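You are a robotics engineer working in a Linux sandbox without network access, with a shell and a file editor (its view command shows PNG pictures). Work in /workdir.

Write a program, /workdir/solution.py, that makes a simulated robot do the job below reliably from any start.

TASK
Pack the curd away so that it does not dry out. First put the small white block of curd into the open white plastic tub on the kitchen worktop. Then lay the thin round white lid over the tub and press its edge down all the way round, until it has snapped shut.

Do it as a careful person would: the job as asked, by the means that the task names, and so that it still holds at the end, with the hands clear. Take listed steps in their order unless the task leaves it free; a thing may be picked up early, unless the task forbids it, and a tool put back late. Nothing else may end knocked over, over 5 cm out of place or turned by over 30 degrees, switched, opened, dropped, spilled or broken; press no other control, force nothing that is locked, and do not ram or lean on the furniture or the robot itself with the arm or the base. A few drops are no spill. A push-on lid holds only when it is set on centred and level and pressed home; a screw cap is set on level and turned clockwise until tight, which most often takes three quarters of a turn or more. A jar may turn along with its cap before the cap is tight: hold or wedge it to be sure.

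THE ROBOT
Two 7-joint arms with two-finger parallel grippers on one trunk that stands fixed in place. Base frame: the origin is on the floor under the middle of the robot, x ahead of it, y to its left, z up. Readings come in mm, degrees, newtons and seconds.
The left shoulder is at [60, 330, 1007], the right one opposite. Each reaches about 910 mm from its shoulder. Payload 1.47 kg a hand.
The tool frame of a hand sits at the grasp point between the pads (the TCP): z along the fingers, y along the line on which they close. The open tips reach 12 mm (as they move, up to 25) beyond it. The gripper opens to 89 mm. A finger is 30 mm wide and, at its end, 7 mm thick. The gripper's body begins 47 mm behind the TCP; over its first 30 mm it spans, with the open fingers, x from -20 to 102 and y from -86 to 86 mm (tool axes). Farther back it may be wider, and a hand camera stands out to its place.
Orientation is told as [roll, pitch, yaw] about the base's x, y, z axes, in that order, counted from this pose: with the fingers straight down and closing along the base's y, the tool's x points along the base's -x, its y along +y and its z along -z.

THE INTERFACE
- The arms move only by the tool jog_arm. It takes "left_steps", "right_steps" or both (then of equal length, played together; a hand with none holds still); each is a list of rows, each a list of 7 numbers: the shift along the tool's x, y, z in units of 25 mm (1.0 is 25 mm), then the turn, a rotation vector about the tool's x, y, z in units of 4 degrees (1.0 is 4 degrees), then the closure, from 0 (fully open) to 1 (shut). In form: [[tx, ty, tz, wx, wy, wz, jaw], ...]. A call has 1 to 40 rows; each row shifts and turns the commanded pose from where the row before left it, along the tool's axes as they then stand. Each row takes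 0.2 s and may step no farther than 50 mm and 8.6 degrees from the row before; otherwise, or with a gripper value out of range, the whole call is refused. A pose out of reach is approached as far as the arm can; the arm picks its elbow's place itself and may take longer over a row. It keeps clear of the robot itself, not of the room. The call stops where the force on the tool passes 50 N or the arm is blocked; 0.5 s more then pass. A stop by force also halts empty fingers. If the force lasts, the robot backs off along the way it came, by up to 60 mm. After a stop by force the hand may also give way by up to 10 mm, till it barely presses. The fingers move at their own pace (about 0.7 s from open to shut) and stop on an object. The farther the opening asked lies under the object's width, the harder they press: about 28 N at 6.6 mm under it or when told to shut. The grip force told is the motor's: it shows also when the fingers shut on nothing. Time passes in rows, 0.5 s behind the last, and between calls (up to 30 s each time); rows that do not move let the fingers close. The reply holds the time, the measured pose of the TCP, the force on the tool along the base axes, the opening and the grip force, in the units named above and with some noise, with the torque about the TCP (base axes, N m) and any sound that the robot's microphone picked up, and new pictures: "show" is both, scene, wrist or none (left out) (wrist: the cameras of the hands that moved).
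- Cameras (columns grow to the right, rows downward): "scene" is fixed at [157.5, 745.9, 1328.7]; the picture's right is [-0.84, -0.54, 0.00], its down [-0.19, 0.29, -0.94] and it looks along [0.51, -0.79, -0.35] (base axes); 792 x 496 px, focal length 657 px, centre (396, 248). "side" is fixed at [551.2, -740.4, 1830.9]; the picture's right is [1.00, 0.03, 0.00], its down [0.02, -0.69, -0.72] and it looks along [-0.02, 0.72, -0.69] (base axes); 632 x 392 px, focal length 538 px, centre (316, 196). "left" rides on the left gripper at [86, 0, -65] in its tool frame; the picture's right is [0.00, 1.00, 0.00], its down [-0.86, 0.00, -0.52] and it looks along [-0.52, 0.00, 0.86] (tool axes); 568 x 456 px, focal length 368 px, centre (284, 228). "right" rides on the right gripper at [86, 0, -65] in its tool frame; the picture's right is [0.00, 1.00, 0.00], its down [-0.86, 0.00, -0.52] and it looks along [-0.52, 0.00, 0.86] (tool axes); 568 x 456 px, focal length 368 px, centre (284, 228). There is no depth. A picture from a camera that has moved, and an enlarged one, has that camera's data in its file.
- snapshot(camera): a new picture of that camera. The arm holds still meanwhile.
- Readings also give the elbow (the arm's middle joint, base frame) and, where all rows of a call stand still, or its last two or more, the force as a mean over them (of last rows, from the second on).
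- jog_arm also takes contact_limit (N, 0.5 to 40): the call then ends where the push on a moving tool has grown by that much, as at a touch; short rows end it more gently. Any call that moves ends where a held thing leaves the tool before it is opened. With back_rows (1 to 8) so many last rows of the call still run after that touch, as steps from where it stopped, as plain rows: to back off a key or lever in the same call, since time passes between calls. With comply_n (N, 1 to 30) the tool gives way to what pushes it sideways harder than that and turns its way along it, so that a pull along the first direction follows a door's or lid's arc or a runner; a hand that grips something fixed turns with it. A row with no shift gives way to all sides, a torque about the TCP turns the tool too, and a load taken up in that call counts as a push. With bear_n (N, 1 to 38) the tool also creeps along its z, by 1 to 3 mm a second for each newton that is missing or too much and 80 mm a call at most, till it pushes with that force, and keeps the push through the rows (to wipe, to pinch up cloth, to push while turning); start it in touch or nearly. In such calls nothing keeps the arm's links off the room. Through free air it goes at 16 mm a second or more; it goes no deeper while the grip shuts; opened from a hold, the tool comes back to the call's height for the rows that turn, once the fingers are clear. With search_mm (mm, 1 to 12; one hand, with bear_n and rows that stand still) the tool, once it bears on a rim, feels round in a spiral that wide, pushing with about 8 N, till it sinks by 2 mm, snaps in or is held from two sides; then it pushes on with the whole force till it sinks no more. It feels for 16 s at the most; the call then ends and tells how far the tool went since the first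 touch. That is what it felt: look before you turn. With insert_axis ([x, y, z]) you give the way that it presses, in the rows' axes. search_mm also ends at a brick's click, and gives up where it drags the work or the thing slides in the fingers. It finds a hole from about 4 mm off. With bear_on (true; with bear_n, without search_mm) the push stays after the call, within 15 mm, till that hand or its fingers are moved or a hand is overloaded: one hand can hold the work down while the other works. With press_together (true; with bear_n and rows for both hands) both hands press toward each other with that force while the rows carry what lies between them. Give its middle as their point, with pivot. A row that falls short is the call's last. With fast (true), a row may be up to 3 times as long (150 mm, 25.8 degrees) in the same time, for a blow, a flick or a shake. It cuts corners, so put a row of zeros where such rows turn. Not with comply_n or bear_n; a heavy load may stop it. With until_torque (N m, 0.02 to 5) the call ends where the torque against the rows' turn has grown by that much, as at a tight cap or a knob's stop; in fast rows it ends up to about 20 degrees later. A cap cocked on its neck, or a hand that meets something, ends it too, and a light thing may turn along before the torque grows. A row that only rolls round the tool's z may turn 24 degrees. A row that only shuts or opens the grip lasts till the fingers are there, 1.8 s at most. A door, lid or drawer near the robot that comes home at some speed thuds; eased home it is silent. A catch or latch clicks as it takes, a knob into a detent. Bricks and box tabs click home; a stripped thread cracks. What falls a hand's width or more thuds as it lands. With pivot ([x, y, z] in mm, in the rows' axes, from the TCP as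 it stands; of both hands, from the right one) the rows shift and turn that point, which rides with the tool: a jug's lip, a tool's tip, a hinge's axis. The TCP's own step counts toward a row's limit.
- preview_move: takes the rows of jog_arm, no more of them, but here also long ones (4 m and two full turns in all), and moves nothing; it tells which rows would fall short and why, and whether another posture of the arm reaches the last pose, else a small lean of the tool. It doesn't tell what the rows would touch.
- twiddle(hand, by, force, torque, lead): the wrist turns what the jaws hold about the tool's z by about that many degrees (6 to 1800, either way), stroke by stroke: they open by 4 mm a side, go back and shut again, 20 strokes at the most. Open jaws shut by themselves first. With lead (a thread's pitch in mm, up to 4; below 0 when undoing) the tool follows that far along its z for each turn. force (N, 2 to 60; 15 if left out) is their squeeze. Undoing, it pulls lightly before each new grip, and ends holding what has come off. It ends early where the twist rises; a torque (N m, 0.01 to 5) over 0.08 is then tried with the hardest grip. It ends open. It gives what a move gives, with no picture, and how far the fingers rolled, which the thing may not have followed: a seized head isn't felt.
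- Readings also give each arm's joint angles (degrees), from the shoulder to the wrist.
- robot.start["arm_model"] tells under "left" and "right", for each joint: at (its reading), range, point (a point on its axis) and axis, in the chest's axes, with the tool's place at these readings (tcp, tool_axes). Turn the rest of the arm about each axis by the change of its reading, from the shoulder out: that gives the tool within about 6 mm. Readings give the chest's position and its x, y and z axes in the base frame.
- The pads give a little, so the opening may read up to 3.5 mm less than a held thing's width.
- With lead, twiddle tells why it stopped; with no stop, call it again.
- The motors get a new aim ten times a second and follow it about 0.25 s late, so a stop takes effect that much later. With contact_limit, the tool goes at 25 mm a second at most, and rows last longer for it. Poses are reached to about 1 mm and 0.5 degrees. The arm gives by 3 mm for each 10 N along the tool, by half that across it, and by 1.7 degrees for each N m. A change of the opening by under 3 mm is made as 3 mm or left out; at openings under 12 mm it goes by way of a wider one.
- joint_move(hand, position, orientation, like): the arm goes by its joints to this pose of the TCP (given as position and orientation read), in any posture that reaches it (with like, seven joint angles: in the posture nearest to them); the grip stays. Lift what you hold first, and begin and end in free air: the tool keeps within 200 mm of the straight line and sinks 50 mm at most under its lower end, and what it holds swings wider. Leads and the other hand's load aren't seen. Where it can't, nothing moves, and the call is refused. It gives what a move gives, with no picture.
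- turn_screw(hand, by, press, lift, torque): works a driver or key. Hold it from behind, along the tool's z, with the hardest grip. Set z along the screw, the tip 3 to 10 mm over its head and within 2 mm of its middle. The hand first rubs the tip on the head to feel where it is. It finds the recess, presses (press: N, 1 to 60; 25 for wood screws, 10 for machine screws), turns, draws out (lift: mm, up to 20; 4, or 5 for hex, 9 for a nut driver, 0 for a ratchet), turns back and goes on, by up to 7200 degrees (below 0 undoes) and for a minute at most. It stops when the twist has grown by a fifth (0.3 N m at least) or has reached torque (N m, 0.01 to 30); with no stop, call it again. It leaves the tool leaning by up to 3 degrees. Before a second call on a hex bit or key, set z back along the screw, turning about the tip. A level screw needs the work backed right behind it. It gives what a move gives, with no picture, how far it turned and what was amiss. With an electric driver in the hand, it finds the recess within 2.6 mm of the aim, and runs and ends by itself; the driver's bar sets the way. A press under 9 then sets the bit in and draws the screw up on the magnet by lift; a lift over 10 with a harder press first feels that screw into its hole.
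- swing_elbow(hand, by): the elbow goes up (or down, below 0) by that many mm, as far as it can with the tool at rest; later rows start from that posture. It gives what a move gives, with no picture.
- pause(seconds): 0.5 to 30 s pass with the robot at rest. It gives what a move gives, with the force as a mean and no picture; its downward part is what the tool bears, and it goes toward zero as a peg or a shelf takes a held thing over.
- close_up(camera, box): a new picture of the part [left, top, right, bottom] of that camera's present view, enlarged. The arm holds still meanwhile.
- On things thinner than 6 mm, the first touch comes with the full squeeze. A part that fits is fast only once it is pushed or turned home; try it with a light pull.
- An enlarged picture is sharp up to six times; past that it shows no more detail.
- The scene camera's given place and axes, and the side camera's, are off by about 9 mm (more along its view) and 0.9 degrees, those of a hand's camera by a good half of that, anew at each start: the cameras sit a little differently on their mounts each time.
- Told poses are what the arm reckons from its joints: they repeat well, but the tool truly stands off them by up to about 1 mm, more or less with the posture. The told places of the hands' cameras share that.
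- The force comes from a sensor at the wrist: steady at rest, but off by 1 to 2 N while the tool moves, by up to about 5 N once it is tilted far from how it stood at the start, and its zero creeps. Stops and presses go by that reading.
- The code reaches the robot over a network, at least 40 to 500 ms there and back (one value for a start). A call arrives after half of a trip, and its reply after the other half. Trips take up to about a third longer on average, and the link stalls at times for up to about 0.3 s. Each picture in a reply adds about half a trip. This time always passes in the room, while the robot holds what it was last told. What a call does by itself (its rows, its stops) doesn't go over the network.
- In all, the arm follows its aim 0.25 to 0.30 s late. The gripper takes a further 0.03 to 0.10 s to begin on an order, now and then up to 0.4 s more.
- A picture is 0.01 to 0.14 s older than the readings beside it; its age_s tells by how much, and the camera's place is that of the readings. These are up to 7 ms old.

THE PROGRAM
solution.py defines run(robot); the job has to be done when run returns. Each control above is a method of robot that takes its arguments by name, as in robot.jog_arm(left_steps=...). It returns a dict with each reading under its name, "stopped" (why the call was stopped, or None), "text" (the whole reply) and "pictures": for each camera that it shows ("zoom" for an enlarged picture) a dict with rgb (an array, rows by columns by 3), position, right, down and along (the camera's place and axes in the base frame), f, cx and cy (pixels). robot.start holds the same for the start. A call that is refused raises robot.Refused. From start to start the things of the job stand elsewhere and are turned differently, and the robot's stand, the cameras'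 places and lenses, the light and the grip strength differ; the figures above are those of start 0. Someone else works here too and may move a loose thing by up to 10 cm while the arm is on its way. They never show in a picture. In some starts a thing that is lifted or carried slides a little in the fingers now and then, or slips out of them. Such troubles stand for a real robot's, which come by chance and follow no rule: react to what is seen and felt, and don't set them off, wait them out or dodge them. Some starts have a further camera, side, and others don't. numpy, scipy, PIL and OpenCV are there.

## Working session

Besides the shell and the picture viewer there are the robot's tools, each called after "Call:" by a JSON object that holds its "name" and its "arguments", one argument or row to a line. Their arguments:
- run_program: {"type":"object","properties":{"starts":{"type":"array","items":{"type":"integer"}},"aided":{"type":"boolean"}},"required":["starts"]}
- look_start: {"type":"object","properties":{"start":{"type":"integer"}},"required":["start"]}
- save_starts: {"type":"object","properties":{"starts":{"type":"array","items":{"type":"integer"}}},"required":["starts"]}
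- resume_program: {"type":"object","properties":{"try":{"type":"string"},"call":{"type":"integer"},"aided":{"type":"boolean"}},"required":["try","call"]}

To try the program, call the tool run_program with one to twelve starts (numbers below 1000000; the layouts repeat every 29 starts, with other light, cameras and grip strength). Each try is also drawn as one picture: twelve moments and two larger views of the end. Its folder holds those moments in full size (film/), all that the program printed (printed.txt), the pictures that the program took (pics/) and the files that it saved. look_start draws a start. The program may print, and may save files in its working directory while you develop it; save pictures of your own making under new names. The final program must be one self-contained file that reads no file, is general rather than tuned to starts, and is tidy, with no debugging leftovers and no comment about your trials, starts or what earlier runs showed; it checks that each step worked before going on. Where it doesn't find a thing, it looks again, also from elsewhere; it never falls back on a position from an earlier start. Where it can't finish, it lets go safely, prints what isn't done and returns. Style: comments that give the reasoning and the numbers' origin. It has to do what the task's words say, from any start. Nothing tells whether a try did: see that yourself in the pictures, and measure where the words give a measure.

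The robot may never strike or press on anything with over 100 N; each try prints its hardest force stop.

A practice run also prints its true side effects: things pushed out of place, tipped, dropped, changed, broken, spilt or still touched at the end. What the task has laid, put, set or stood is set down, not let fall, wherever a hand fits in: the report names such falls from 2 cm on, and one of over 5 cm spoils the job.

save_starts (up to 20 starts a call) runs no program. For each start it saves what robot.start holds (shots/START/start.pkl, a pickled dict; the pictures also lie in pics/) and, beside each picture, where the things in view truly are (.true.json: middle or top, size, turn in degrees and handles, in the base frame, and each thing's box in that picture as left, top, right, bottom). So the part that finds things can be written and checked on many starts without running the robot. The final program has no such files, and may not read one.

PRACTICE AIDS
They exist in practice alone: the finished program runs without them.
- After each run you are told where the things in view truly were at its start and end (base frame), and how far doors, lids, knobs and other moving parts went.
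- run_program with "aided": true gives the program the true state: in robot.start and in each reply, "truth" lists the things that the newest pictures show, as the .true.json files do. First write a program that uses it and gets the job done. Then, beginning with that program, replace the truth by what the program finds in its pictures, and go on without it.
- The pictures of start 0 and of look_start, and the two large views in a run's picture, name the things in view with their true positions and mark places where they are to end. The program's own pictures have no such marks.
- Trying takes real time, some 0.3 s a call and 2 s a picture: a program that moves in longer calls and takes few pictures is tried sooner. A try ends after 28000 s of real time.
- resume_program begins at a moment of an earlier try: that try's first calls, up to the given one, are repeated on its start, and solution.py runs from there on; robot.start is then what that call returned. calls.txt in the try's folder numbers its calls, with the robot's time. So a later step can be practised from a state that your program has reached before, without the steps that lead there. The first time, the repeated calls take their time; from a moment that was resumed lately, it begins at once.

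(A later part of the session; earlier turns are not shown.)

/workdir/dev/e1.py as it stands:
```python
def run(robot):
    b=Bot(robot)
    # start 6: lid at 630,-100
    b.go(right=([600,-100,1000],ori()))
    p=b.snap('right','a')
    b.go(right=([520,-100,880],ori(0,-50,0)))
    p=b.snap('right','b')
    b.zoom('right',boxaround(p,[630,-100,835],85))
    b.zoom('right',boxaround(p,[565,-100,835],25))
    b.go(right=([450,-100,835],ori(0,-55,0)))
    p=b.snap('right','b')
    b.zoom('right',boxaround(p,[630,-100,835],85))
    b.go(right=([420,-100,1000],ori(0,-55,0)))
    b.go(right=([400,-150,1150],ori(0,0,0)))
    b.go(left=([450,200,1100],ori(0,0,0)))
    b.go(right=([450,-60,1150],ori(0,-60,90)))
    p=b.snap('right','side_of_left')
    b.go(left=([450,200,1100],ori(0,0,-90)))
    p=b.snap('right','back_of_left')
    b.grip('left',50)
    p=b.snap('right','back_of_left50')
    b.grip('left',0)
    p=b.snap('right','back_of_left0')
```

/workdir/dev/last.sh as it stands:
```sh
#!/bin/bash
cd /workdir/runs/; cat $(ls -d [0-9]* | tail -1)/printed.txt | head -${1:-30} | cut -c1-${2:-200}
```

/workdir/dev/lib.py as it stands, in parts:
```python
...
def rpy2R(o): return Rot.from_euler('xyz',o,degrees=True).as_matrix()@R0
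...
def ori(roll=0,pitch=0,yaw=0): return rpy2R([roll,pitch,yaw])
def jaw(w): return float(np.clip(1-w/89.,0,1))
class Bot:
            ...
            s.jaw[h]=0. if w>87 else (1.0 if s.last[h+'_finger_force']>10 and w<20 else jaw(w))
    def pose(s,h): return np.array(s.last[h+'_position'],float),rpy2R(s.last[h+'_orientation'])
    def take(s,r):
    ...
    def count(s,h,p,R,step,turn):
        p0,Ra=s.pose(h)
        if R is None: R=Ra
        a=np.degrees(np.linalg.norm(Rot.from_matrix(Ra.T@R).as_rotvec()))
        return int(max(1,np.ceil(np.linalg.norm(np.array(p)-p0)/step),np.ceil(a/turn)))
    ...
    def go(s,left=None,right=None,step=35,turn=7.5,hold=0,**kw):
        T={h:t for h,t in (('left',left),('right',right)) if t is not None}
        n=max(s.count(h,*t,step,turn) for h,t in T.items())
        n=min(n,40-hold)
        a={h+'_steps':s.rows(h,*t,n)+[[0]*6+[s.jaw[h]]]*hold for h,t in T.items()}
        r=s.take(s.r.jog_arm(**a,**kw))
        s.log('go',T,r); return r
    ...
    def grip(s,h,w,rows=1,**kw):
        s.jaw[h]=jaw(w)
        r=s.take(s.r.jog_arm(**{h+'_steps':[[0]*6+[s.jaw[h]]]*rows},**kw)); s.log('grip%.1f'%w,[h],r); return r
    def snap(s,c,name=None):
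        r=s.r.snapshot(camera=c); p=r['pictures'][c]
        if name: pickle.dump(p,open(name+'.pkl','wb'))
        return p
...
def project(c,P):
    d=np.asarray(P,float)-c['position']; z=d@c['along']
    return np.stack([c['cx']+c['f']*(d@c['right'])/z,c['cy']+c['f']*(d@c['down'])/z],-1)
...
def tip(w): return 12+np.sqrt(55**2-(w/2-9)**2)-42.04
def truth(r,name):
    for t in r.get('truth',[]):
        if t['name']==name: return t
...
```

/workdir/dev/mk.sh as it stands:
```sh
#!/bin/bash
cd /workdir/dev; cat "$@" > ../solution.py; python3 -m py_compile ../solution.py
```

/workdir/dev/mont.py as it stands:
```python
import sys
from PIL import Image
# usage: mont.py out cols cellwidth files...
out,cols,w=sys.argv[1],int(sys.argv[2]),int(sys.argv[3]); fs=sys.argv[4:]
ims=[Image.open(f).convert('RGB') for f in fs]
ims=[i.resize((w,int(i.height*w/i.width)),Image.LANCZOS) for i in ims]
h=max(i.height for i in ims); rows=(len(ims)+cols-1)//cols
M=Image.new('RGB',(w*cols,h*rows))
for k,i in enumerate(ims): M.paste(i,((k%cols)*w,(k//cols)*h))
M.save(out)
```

```bash
cd /workdir/runs/; grep -E "STOP|>>" $(ls -d [0-9]* | tail -1)/printed.txt | cut -c1-200
```

```text
go l 60.3 p 642.8,126.6,983.9 o -0.2,-15.7,-0.3 F -1.4,0,5.6 w 0.0 ff 15.3 STOP | cap 691,128,955 t3 z944,966
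go l 67.1 p 658.7,166.7,983.4 o -0.2,-15.6,0.1 F -1.5,0.7,5.7 w 0.0 ff 16.4 STOP | cap 691,128,955 t4 z943,967
go l 73.9 p 699.1,183.6,983.9 o -0.1,-15.3,0.2 F -0.5,0.5,5.2 w 0.0 ff 15.7 STOP | cap 692,128,955 t4 z944,966
go l 81.2 p 738.3,166.5,983.5 o -0.2,-15.5,-0.1 F -1,1,5.1 w 0.0 ff 15.8 STOP | cap 692,128,955 t4 z944,967
go l 88.3 p 753.4,128.2,984.2 o -0.1,-15.8,0.1 F -0.6,0.9,5.2 w 0.0 ff 16.2 STOP | cap 692,127,953 t1 z947,959
go l 95.3 p 738.9,88.2,983.6 o -0.6,-15.2,0.3 F -0.6,0.5,4.2 w 0.0 ff 15.7 STOP | cap 692,126,955 t4 z943,967
go l 102.2 p 699.1,70.1,983.8 o -0.6,-14.9,0.1 F -0.6,0.7,5.5 w 0.0 ff 15.7 STOP | cap 691,126,955 t4 z944,966
go l 108.8 p 659.4,86.3,983.5 o -0.2,-15.3,-0.2 F -0.5,0.5,4.7 w 0.0 ff 16.1 STOP | cap 691,126,955 t4 z943,967
go l 115.4 p 643.2,127.1,983.8 o -0.5,-15.2,-0.2 F -1.3,0.4,5.8 w 0.0 ff 16.1 STOP | cap 691,127,955 t3 z944,966
go l 121.4 p 701.2,128.1,975.3 o 0,-15,-0.3 F -0.1,0.3,1.8 w 88.8 ff 0.0 STOP | cap 692,127,952 t0 z948,957
   >> ['heard: snap']
```

```bash
cd /workdir/dev; cat > e8.py <<'E'
def run(robot):
    b=Bot(robot); b.watch=('cream tub cap',)
    r=robot.snapshot(camera='scene')
    R=ori(0,-15,0)
    C=np.array(truth(r,'cream tub cap')['centre'])*[1,1,0]
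    b.grip('left',89)
    t=R@np.array([14,0,12.])
    b.go(left=(C-t+[0,0,962],R),hold=1)
    for f in (1,2,4,6,9,12,16,20,25):
        p,_=b.pose('left')
        b.go(left=(p,None),hold=10 if f>1 else 25,bear_n=f)
    r=b.go(left=(p+[0,0,55],R),step=15)
    b.grip('left',0)
    t=R@np.array([14,0,24.])
    for a in (180,90,0,-90):
        C=np.array(truth(r,'cream tub cap')['centre'])*[1,1,0]
        q=C+58*np.array([np.cos(np.radians(a)),np.sin(np.radians(a)),0])
        b.go(left=(q-t+[0,0,970],R),hold=1)
        b.go(left=(q-t+[0,0,925],R),step=2,contact_limit=25)
        p,_=b.pose('left')
        r=b.go(left=(p+[0,0,45],R),step=15)
E
./mk.sh lib.py e8.py
```

```text
(no output)
```

Call:
{"name": "resume_program", "arguments": {
  "try": "007_start6",
  "call": 32,
  "aided": true
}}

```text
start 6: the program ran to its end; ended at 116 s after 26 calls; force stops 0; side effects: none; picture: runs/010_start6/film.png
truly, at the start (base frame, mm): curd block middle [701.0, 295.0, 850.0], turned 91.0 degrees; cream tub middle [686.0, 129.0, 891.0], turned 82.0 degrees; stereo tuning knob middle [777.0, 278.0, 1020.0], turned to 0.0 degrees (shut 0.0, open 270.0); cream tub cap middle [630.0, -100.0, 835.0], turned 180.0 degrees; stereo volume knob middle [778.0, 373.0, 1020.0], turned to 0.0 degrees (shut 0.0, open 240.0)
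truly, at the end (base frame, mm): curd block middle [701.0, 295.0, 850.0], turned 91.0 degrees; cream tub middle [695.0, 128.0, 891.0], turned 82.0 degrees; cream tub cap middle [695.0, 128.0, 951.0], turned -172.0 degrees; stereo tuning knob middle [777.0, 278.0, 1020.0], turned to 0.0 degrees (shut 0.0, open 270.0); far cassette flap middle [781.0, 308.0, 911.0], turned to -0.0 degrees (shut 0.0, open 38.0); stereo volume knob middle [778.0, 373.0, 1020.0], turned to 0.0 degrees (shut 0.0, open 240.0); middle kitchen drawer middle [708.0, 210.0, 725.0], slid to 0.0 (shut 0.0, open 343.0); stereo middle [919.0, 373.0, 998.0], turned -90.0 degrees; near cassette flap middle [781.0, 438.0, 911.0], turned to -0.0 degrees (shut 0.0, open 38.0); stereo power knob middle [777.0, 468.0, 1020.0], turned to 0.0 degrees (shut 0.0, open 70.0); far kitchen drawer middle [707.0, -210.0, 725.0], slid to 0.0 (shut 0.0, open 343.0); glue bottle middle [880.0, 423.0, 1215.0], turned 180.0 degrees
truly, parts that move: stereo tuning knob turns from 0 (shut) to 270 (open) degrees: 0 at the start, 0 to 0 on the way, 0 at the end; stereo volume knob turns from 0 (shut) to 240 (open) degrees: 0 at the start, 0 to 0 on the way, 0 at the end; far cassette flap turns from 0 (shut) to 38 (open) degrees: -0 at the start, -0 to -0 on the way, -0 at the end; middle kitchen drawer slides from 0 (shut) to 343 (open) mm: 0 at the start, 0 to 0 on the way, 0 at the end; stereo power knob turns from 0 (shut) to 70 (open) degrees: 0 at the start, 0 to 0 on the way, 0 at the end; near cassette flap turns from 0 (shut) to 38 (open) degrees: -0 at the start, -0 to -0 on the way, -0 at the end; far kitchen drawer slides from 0 (shut) to 343 (open) mm: 0 at the start, 0 to 0 on the way, 0 at the end
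0.3,0.4,1.8 w 88.8 ff 0.0  | cap 689,129,952 t0 z948,957
go l 63.2 p 698.1,129.2,982.8 o 0,-14.8,0 F -0.4,0.2,1.7 w 88.8 ff 0.0  | cap 689,129,952 t0 z948,957
go l 66.0 p 698.1,129.3,981.9 o 0,-14.8,0 F -0.1,0.3,1.7 w 88.8 ff 0.0  | cap 689,129,952 t0 z948,957
go l 68.8 p 700.3,129.2,975.1 o 0,-14.8,0 F -0.5,0.7,1.5 w 88.8 ff 0.0  | cap 689,129,952 t0 z948,957
go l 71.5 p 701.5,129.1,972.6 o 0,-14.9,0 F -0.9,1,6 w 88.8 ff 0.3  | cap 689,129,952 t0 z948,957
go l 74.3 p 702.5,129.2,972.5 o 0,-15.1,0 F -1.6,1.2,8.5 w 89.1 ff 0.5  | cap 690,129,952 t0 z947,957
go l 77.1 p 703.1,128.7,972.3 o -0.1,-15.2,0 F -1.3,1.2,12.1 w 89.1 ff 0.5  | cap 691,128,952 t0 z947,957
go l 79.9 p 703.7,128.2,972.1 o -0.1,-15.3,0 F -3.1,1.6,15.7 w 89.1 ff 0.3  | cap 692,128,952 t0 z947,957
go l 82.6 p 704.7,127.8,970.9 o 0,-15.3,0 F -4.3,1.9,19.7 w 89.1 ff 0.6  | cap 693,128,951 t0 z946,956
   >> ['heard: snap']
go l 85.4 p 705.7,127.5,970.8 o -0.1,-15.5,0 F -4.6,1.8,24.5 w 89.1 ff 0.2  | cap 694,127,951 t0 z946,956
go l 86.8 p 705.2,130,1007.8 o 0.1,-14.7,0 F -0.3,0.8,1.3 w 88.8 ff 0.1  | cap 693,129,951 t0 z946,956
grip0.0 l 88.2 p 705.1,129.8,1007.7 o 0.1,-14.7,0.1 F -0.2,0.6,1.5 w 0.0 ff 16.3  | cap 693,129,951 t0 z946,956
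go l 89.3 p 642.3,128.5,997.3 o 0.1,-14.7,0.1 F -0.3,0.2,1.8 w 0.0 ff 17.4  | cap 693,129,951 t0 z946,956
go l 93.4 p 643.1,128.1,982.9 o 0,-14.9,0.1 F -1,0.9,4.8 w 0.0 ff 15.8 STOP | cap 694,128,951 t0 z946,956
go l 94.8 p 642.4,129.4,1027.1 o 0,-14.9,0.1 F -0.1,0.7,1.7 w 0.0 ff 16.5  | cap 694,128,951 t0 z946,956
go l 96.2 p 702.1,185.6,996.4 o -0.4,-15,-0.2 F -0.5,0.4,1.8 w 0.0 ff 16.8  | cap 694,128,951 t0 z946,956
go l 100.4 p 702.4,185.1,983.2 o -0.2,-15.4,-0.2 F -1.1,0.5,4.4 w 0.0 ff 15.9 STOP | cap 694,128,951 t0 z946,956
go l 101.6 p 701.8,184.7,1027.2 o 0.1,-14.8,0.2 F 0,0.9,1.9 w 0.0 ff 16.6  | cap 694,129,951 t0 z946,956
go l 103.1 p 759.8,129.8,996.6 o 0.1,-14.8,0.2 F -0.6,0.6,1.9 w 0.0 ff 16.9  | cap 694,129,951 t0 z946,956
go l 107.8 p 760.1,129.8,983.5 o -0.4,-15.5,0 F -0.7,0.2,4.3 w 0.0 ff 16.6 STOP | cap 695,129,952 t0 z946,957
go l 109.1 p 758.6,129.7,1026.3 o 0.1,-15,-0.3 F -0.3,0.2,2 w 0.0 ff 16.8  | cap 695,129,951 t0 z946,956
go l 110.5 p 703.3,70.4,998.1 o 0.3,-14.7,-0.1 F -0.4,0.2,1.6 w 0.0 ff 17.0  | cap 695,129,951 t0 z946,956
go l 115.0 p 703.7,69.4,983 o -0.3,-14.9,0 F -0.5,0.6,3.6 w 0.0 ff 16.2 STOP | cap 695,127,952 t1 z946,957
go l 116.2 p 703,69.8,1026.7 o 0.2,-14.7,0.3 F 0,0.3,1.5 w 0.0 ff 16.9  | cap 695,128,951 t0 z946,956
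```

```bash
/workdir/dev/last.sh 8
```

```text
grip89.0 l 56.1 p 629.5,128.6,1050.6 o 0,0,-0.1 F 0,-0.1,0.3 w 88.8 ff 0.0  | cap 689,129,952 t0 z948,957
go l 57.5 p 699.4,129.8,976.8 o 0,-14.7,0 F -0.3,0.4,1.8 w 88.8 ff 0.0  | cap 689,129,952 t0 z948,957
go l 63.2 p 698.1,129.2,982.8 o 0,-14.8,0 F -0.4,0.2,1.7 w 88.8 ff 0.0  | cap 689,129,952 t0 z948,957
go l 66.0 p 698.1,129.3,981.9 o 0,-14.8,0 F -0.1,0.3,1.7 w 88.8 ff 0.0  | cap 689,129,952 t0 z948,957
go l 68.8 p 700.3,129.2,975.1 o 0,-14.8,0 F -0.5,0.7,1.5 w 88.8 ff 0.0  | cap 689,129,952 t0 z948,957
go l 71.5 p 701.5,129.1,972.6 o 0,-14.9,0 F -0.9,1,6 w 88.8 ff 0.3  | cap 689,129,952 t0 z948,957
go l 74.3 p 702.5,129.2,972.5 o 0,-15.1,0 F -1.6,1.2,8.5 w 89.1 ff 0.5  | cap 690,129,952 t0 z947,957
go l 77.1 p 703.1,128.7,972.3 o -0.1,-15.2,0 F -1.3,1.2,12.1 w 89.1 ff 0.5  | cap 691,128,952 t0 z947,957
```

```bash
cd /workdir/dev
cat > t2.py <<'E'
from lib import *
def rect(c,z,x0,x1,y0,y1,s):
    X,Y=np.meshgrid(np.arange(x0,x1,s),np.arange(y0,y1,s),indexing='ij')
    uv=project(c,np.stack([X,Y,np.full_like(X,z)],-1)).astype(np.float32)
    return cv2.remap(c['rgb'],uv[...,0]-.5,uv[...,1]-.5,cv2.INTER_LINEAR)
out=[]
for s in (6,11,14):
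    P=pickle.load(open(f'../shots/{s}/start.pkl','rb'))['pictures']
    row=[]
    for cam,y0,y1 in (('right',-600,300),('left',-200,700)):
        im=rect(P[cam],830,450.,1050.,y0,y1,1.).copy()
        for x in range(500,1050,100): cv2.line(im,(0,x-450),(12,x-450),(255,0,0)); cv2.putText(im,str(x),(14,x-446),0,.4,(255,0,0))
        for y in range(y0,y1,100): cv2.line(im,(y-y0,0),(y-y0,600),(0,160,255)); cv2.putText(im,str(y),(y-y0+2,14),0,.4,(255,0,0))
        row.append(im)
    out.append(np.hstack(row))
cv2.imwrite('../z.png',np.vstack(out[:2])[...,::-1])
E
python3 t2.py
```

```text
(no output)
```

View /workdir/z.png

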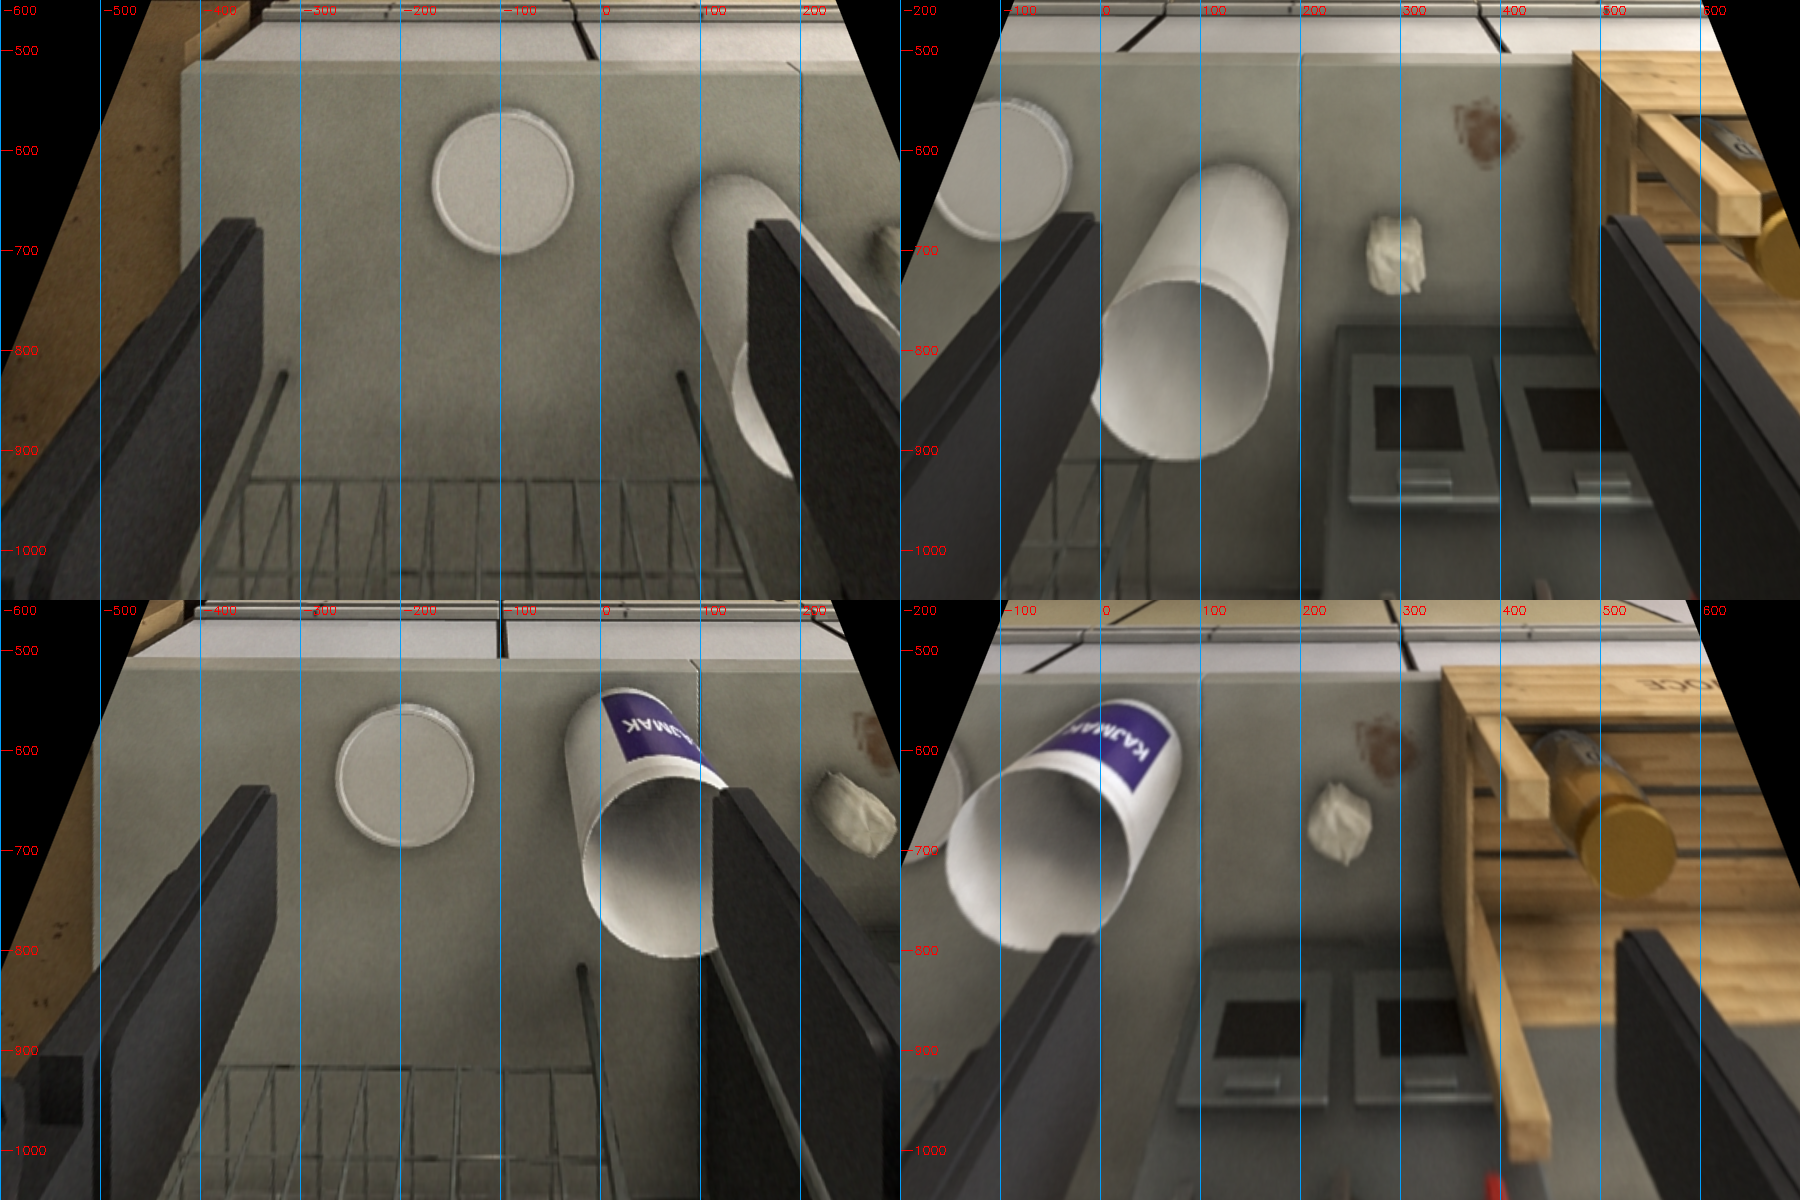

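```bash
cd /workdir/dev; cat > t3.py <<'E'
from lib import *
out=[]
for name,p,o,ax in (('side_of_left',[449.7,201.4,1100.2],[0.2,0.3,0],0),('back_of_left',[449.2,200.8,1100.7],[0.2,0,-77.8],1),('back_of_left50',[449.6,200,1100.1],[0.1,.1,-78.3],1)):
    c=pickle.load(open(f'../runs/003_start6/{name}.pkl','rb')); R=rpy2R(o); k=2.4
    Z,A=np.meshgrid(np.arange(-230,40,1/k),np.arange(-110,120,1/k),indexing='ij')
    P=np.array(p)+A[...,None]*R[:,ax]+Z[...,None]*R[:,2]
    uv=project(c,P).astype(np.float32)
    im=cv2.remap(c['rgb'],uv[...,0]-.5,uv[...,1]-.5,cv2.INTER_CUBIC); im=(255*(im/255.)**.6).astype(np.uint8).copy()
    for a in range(-100,120,20): x=int((a+110)*k); cv2.line(im,(x,0),(x,700),(0,160,255)); cv2.putText(im,str(a),(x+1,10),0,.35,(255,0,0))
    for a in range(-220,40,20): x=int((a+230)*k); cv2.line(im,(0,x),(700,x),(0,160,255)); cv2.putText(im,str(a),(0,x-1),0,.35,(255,0,0))
    out.append(im); print(R.T@(c['position']-p))
cv2.imwrite('../z.png',np.hstack(out)[...,::-1])
E
python3 t3.py
```

```text
[  23.89863347 -371.93219623  -20.07353293]
[-357.8929122  -101.15340827  -18.55320432]
[-357.86453834  -98.28576819  -19.69619181]
```

View /workdir/z.png

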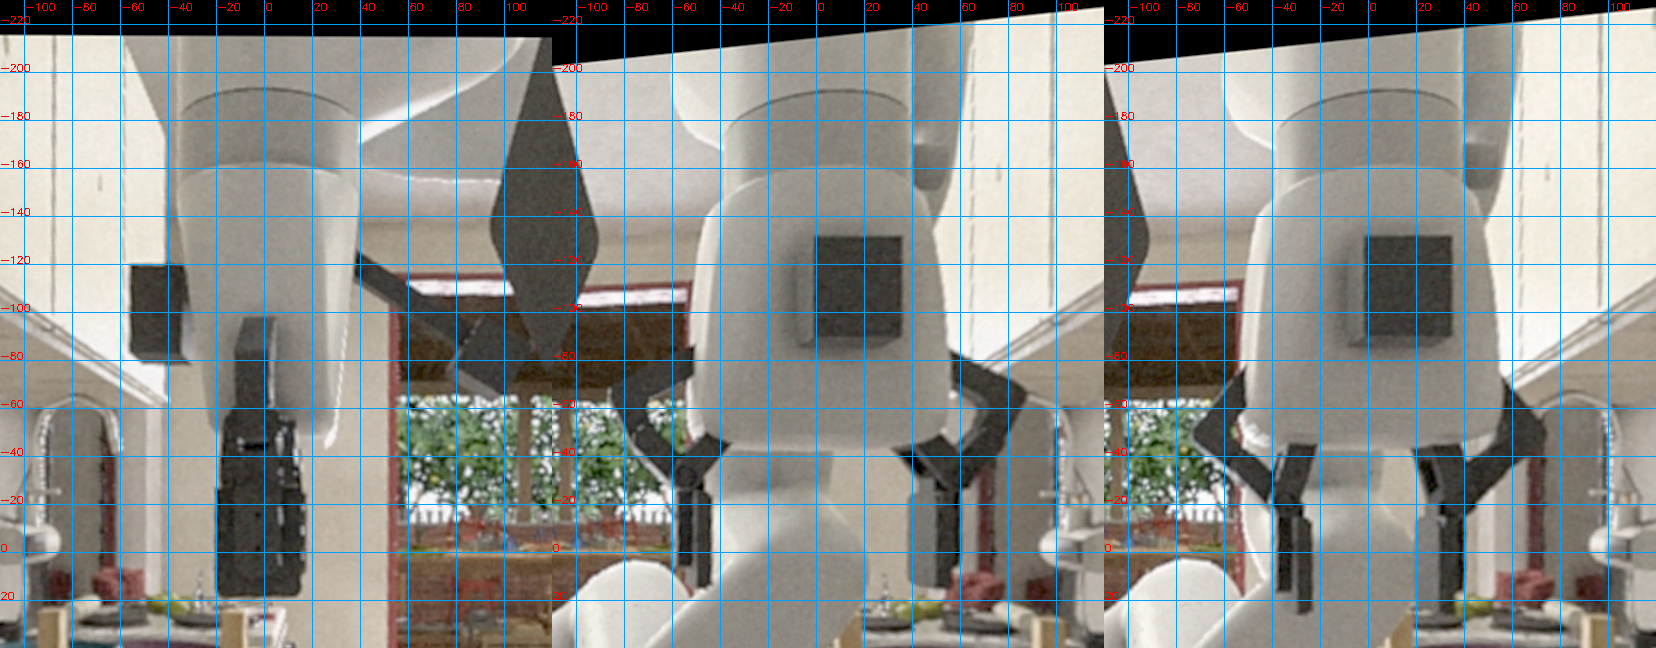

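```bash
cd /workdir/dev; cat > e9.py <<'E'
def run(robot):
    b=Bot(robot); b.watch=('curd block','cream tub')
    b.go(right=([350,-300,1200],ori()))
    R=ori(0,-8,5); b.jaw['left']=jaw(70)
    b.go(left=([640,295,1050],R),show='wrist')
    top=np.array([701,295,858.]); g=top-R[:,2]*tip(52)
    b.go(left=(g-R[:,2]*70,R),hold=1,show='wrist')
    b.go(left=(g,R),step=8,hold=1,show='wrist')
    for w in (62,58,55,52,49,46):
        r=b.grip('left',w,rows=3)
        if r['left_finger_force']>4: break
    b.snap('left')
    b.go(left=(g+[0,0,30],R),step=6)
    b.go(left=(g+[-10,0,150],R),step=15,show='wrist')
    R=ori(0,0,40)
    b.go(left=([686,129,1030],R),step=20,show='wrist')
    b.go(left=([686,129,935],R),step=15,hold=1,show='wrist')
    b.go(left=([686,129,870],R),step=2,contact_limit=2,show='both')
    b.snap('side')
    w=b.last['left_gripper_width']
    for d in (3,6,9):
        b.grip('left',w+d,rows=3)
    b.go(left=([686,129,1030],R),step=15,show='wrist')
E
./mk.sh lib.py e9.py
```

```text
(no output)
```

Call:
{"name": "run_program", "arguments": {
  "starts": [6],
  "aided": true
}}

```text
start 6: the program ran to its end; ended at 35 s after 21 calls; force stops 0; side effects: none; picture: runs/011_start6/film.png
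truly, at the start (base frame, mm): curd block middle [701.0, 295.0, 850.0], turned 91.0 degrees; cream tub middle [686.0, 129.0, 891.0], turned 82.0 degrees; stereo tuning knob middle [777.0, 278.0, 1020.0], turned to 0.0 degrees (shut 0.0, open 270.0); cream tub cap middle [630.0, -100.0, 835.0], turned 180.0 degrees; stereo volume knob middle [778.0, 373.0, 1020.0], turned to 0.0 degrees (shut 0.0, open 240.0)
truly, at the end (base frame, mm): curd block middle [690.0, 133.0, 854.0], turned 119.0 degrees; cheese tub top [686.0, 129.0, 834.0], turned 82.0 degrees; cream tub middle [686.0, 129.0, 891.0], turned 82.0 degrees; stereo tuning knob middle [777.0, 278.0, 1020.0], turned to 0.0 degrees (shut 0.0, open 270.0); far cassette flap middle [781.0, 308.0, 911.0], turned to -0.0 degrees (shut 0.0, open 38.0); stereo volume knob middle [778.0, 373.0, 1020.0], turned to 0.0 degrees (shut 0.0, open 240.0); cream tub cap middle [630.0, -100.0, 835.0], turned 180.0 degrees; middle kitchen drawer middle [708.0, 210.0, 725.0], slid to 0.0 (shut 0.0, open 343.0); stereo middle [919.0, 373.0, 998.0], turned -90.0 degrees; near cassette flap middle [781.0, 438.0, 911.0], turned to -0.0 degrees (shut 0.0, open 38.0); stereo power knob middle [777.0, 468.0, 1020.0], turned to 0.0 degrees (shut 0.0, open 70.0); glue bottle middle [880.0, 423.0, 1215.0], turned 180.0 degrees
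truly, parts that move: stereo tuning knob turns from 0 (shut) to 270 (open) degrees: 0 at the start, 0 to 0 on the way, 0 at the end; stereo volume knob turns from 0 (shut) to 240 (open) degrees: 0 at the start, 0 to 0 on the way, 0 at the end; far cassette flap turns from 0 (shut) to 38 (open) degrees: -0 at the start, -0 to -0 on the way, -0 at the end; stereo power knob turns from 0 (shut) to 70 (open) degrees: 0 at the start, 0 to 0 on the way, 0 at the end; near cassette flap turns from 0 (shut) to 38 (open) degrees: -0 at the start, -0 to -0 on the way, -0 at the end; middle kitchen drawer slides from 0 (shut) to 343 (open) mm: 0 at the start, 0 to 0 on the way, 0 at the end; near kitchen drawer slides from 0 (shut) to 343 (open) mm: 0 at the start, 0 to 0 on the way, 0 at the end; far kitchen drawer slides from 0 (shut) to 343 (open) mm: 0 at the start, 0 to 0 on the way, 0 at the end
 701,295,850 t0 z830,870 | tub 686,129,891 t0 z830,952
go l 4.2 p 639.3,295.4,1050.5 o 0.1,-7.8,4.8 F -0.1,-0.4,1.1 w 69.9 ff 0.1  | ock 701,295,850 t0 z830,870 | tub 686,129,891 t0 z830,952
go l 5.8 p 689.4,293.7,949.3 o 0.1,-8.1,5.3 F 0.2,0.2,0.7 w 69.9 ff 0.0  | ock 701,295,850 t0 z830,870 | tub 686,129,891 t0 z830,952
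go l 8.4 p 697.9,294.8,879.6 o 0.1,-8.1,5.2 F -0.2,0.1,1.1 w 69.9 ff 0.0  | ock 701,295,850 t0 z830,870 | tub 686,129,891 t0 z830,952
grip62.0 l 9.8 p 698,294.4,880.1 o -0.2,-8.2,5 F -0.1,0,0.9 w 62.1 ff 0.0  | ock 701,295,850 t0 z830,870 | tub 686,129,891 t0 z830,952
grip58.0 l 10.9 p 698,294.3,880.1 o -0.2,-8.2,5 F 0.1,0.3,0.8 w 58.1 ff 0.0  | ock 701,295,850 t0 z830,870 | tub 686,129,891 t0 z830,952
grip55.0 l 12.1 p 698,294.3,880.1 o -0.2,-8.2,5 F -0.2,0.2,0.9 w 54.8 ff 0.0  | ock 701,295,850 t0 z830,870 | tub 686,129,891 t0 z830,952
grip52.0 l 13.3 p 698.2,294.3,880 o -0.2,-8.2,5 F 0.2,0,1.1 w 52.4 ff 0.7  | ock 701,295,850 t0 z830,870 | tub 686,129,891 t0 z830,952
grip49.0 l 14.7 p 698.2,294.2,880.3 o -0.1,-8.2,5 F 0.2,-0.2,2.2 w 48.9 ff 1.7  | ock 701,295,850 t0 z830,870 | tub 686,129,891 t0 z830,952
grip46.0 l 16.0 p 698,294.7,880.4 o -0.2,-8.3,5 F -0.6,0,3.4 w 46.4 ff 3.1  | ock 701,295,850 t0 z830,870 | tub 686,129,891 t0 z830,952
go l 17.7 p 698.1,295,909.9 o -0.1,-8,5 F -0.3,0.2,-0.6 w 46.4 ff 2.6  | ock 701,295,879 t0 z859,899 | tub 686,129,891 t0 z830,952
go l 20.1 p 687.8,295,1029.8 o -0.1,-8,5 F 0.1,0.2,-0.4 w 46.4 ff 2.2  | ock 691,295,999 t0 z979,1019 | tub 686,129,891 t0 z830,952
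go l 22.9 p 685.3,129.6,1028.3 o 0.1,-0.1,39.9 F 0,0,-0.8 w 46.4 ff 2.6  | ock 684,129,998 t8 z974,1021 | tub 686,129,891 t0 z830,952
go l 25.1 p 685.9,128.6,936 o 0.3,0.3,39.9 F 0,-0.1,-0.8 w 46.4 ff 2.6  | ock 685,128,905 t8 z882,929 | tub 686,129,891 t0 z830,952
go l 28.8 p 686,128.2,911.8 o 0,-0.2,39.9 F -0.2,-0.3,0.5 w 46.4 ff 2.5 STOP | ock 685,128,881 t8 z858,905 | tub 686,129,891 t0 z830,952
grip49.4 l 30.1 p 686.1,128.2,912.2 o 0,-0.2,39.9 F 0.2,-0.2,1.3 w 49.1 ff 0.0  | ock 690,133,854 t0 z834,874 | tub 686,129,891 t0 z830,952
grip52.4 l 31.3 p 686,128.2,912.4 o 0,-0.2,39.9 F -0.1,-0.2,1.5 w 51.6 ff 0.1  | ock 690,133,854 t0 z834,874 | tub 686,129,891 t0 z830,952
grip55.4 l 32.4 p 686.1,128,912.8 o -0.1,-0.3,39.9 F -0.3,-0.2,3.1 w 54.3 ff 0.1  | ock 690,133,854 t0 z834,874 | tub 686,129,891 t0 z830,952
go l 34.8 p 685.3,129.9,1027.6 o 0,0.2,39.9 F 0.3,-0.4,0.4 w 55.6 ff 0.0  | ock 690,133,854 t0 z834,874 | tub 686,129,891 t0 z830,952
```

```bash
/workdir/dev/last.sh 9; cd /workdir/runs; cd $(ls -d [0-9]* | tail -1); python3 /workdir/dev/mont.py /workdir/z.png 4 430 $(ls pics/*.png | grep -v 000_ | sed -n '2,4p;6p;8,11p')
```

```text
go r 1.8 p 350,-299.6,1198.8 o 0.1,0,0 F 0.1,0.3,0 w 88.8 ff 0.1  | ock 701,295,850 t0 z830,870 | tub 686,129,891 t0 z830,952
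go l 4.2 p 639.3,295.4,1050.5 o 0.1,-7.8,4.8 F -0.1,-0.4,1.1 w 69.9 ff 0.1  | ock 701,295,850 t0 z830,870 | tub 686,129,891 t0 z830,952
go l 5.8 p 689.4,293.7,949.3 o 0.1,-8.1,5.3 F 0.2,0.2,0.7 w 69.9 ff 0.0  | ock 701,295,850 t0 z830,870 | tub 686,129,891 t0 z830,952
go l 8.4 p 697.9,294.8,879.6 o 0.1,-8.1,5.2 F -0.2,0.1,1.1 w 69.9 ff 0.0  | ock 701,295,850 t0 z830,870 | tub 686,129,891 t0 z830,952
grip62.0 l 9.8 p 698,294.4,880.1 o -0.2,-8.2,5 F -0.1,0,0.9 w 62.1 ff 0.0  | ock 701,295,850 t0 z830,870 | tub 686,129,891 t0 z830,952
grip58.0 l 10.9 p 698,294.3,880.1 o -0.2,-8.2,5 F 0.1,0.3,0.8 w 58.1 ff 0.0  | ock 701,295,850 t0 z830,870 | tub 686,129,891 t0 z830,952
grip55.0 l 12.1 p 698,294.3,880.1 o -0.2,-8.2,5 F -0.2,0.2,0.9 w 54.8 ff 0.0  | ock 701,295,850 t0 z830,870 | tub 686,129,891 t0 z830,952
grip52.0 l 13.3 p 698.2,294.3,880 o -0.2,-8.2,5 F 0.2,0,1.1 w 52.4 ff 0.7  | ock 701,295,850 t0 z830,870 | tub 686,129,891 t0 z830,952
grip49.0 l 14.7 p 698.2,294.2,880.3 o -0.1,-8.2,5 F 0.2,-0.2,2.2 w 48.9 ff 1.7  | ock 701,295,850 t0 z830,870 | tub 686,129,891 t0 z830,952
```

View /workdir/z.png

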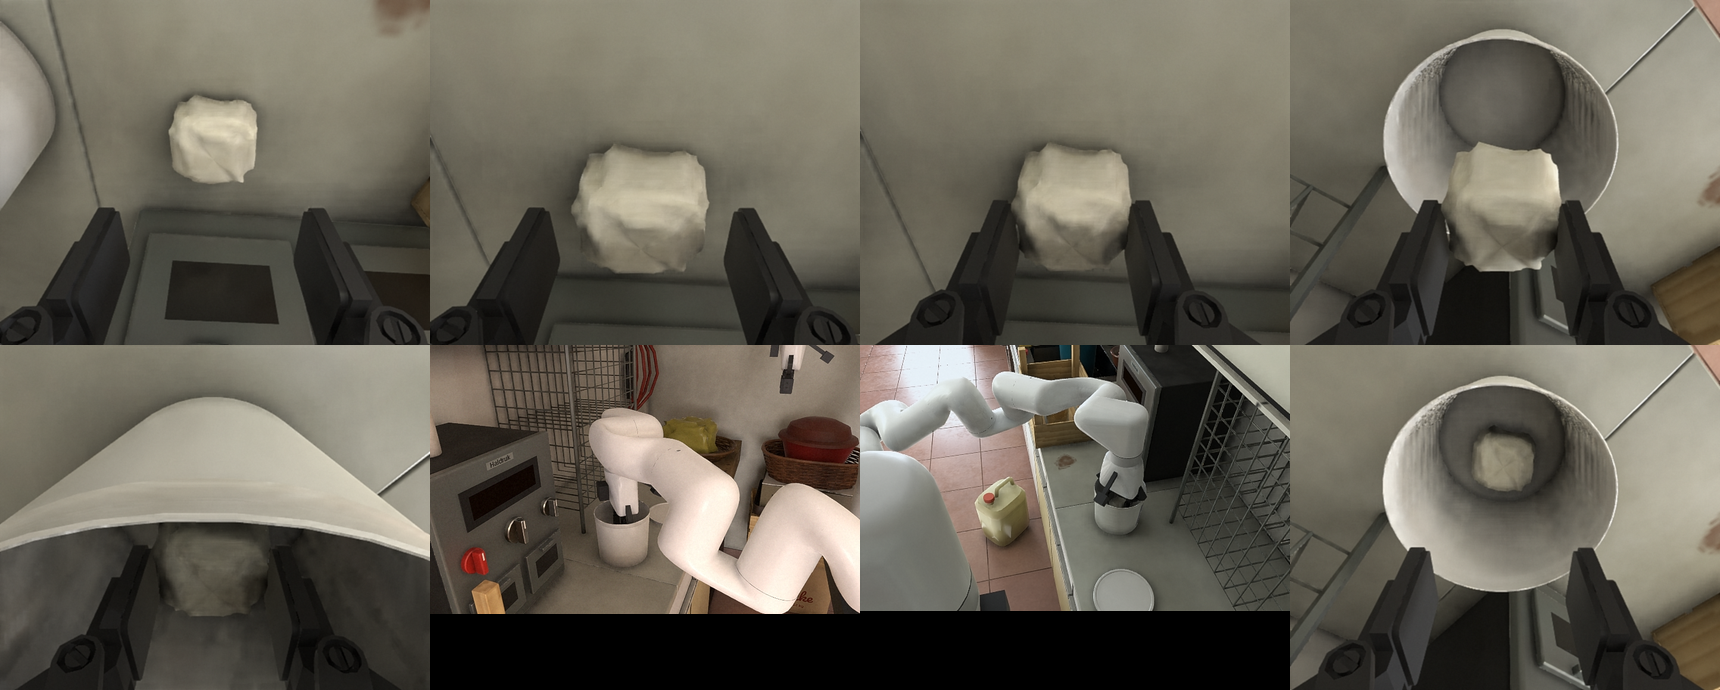

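```bash
cd /workdir/dev
cat > t4.py <<'E'
from lib import *
def boxes(xe,ys,yc):
    return [(xe+268,xe+530,yc-100-140,yc-100+140,830,1166),(xe+300,xe+540,ys-517,ys-119,830,1340),(xe-10,xe+240,yc,yc+420,830,940),(xe-10,xe+25,yc,yc+35,940,1000),(xe+205,xe+240,yc,yc+35,940,1000),(xe+260,xe+560,ys-500,ys+900,1400,2000),(xe,xe+600,ys-615,ys,800,830),(-130,130,-420,420,700,740)]
out=[]
for s,cam,a in ((6,'scene',(520,200,472)),(6,'side',(520,200,472)),(11,'side',(520,100,341)),(10,'scene',(570,0,271)),(14,'scene',(520,50,269)),(14,'side',(520,50,269))):
    c=pickle.load(open(f'../shots/{s}/start.pkl','rb'))['pictures'][cam]; im=c['rgb'].copy()
    for B in boxes(*a):
        V=np.array([[B[i],B[2+j],B[4+k]] for i in (0,1) for j in (0,1) for k in (0,1)],float)
        for i in range(8):
            for j in range(i):
                if bin(i^j).count('1')==1:
                    L=V[i]+np.linspace(0,1,30)[:,None]*(V[j]-V[i]); L=L[(L-c['position'])@c['along']>50]
                    if len(L)>1: cv2.polylines(im,[project(c,L).astype(np.int32)],False,(0,255,255),1)
    out.append(cv2.resize(im,(632,394)))
cv2.imwrite('../z.png',np.vstack([np.hstack(out[:3]),np.hstack(out[3:])])[...,::-1])
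E
python3 t4.py
```

```text
(no output)
```

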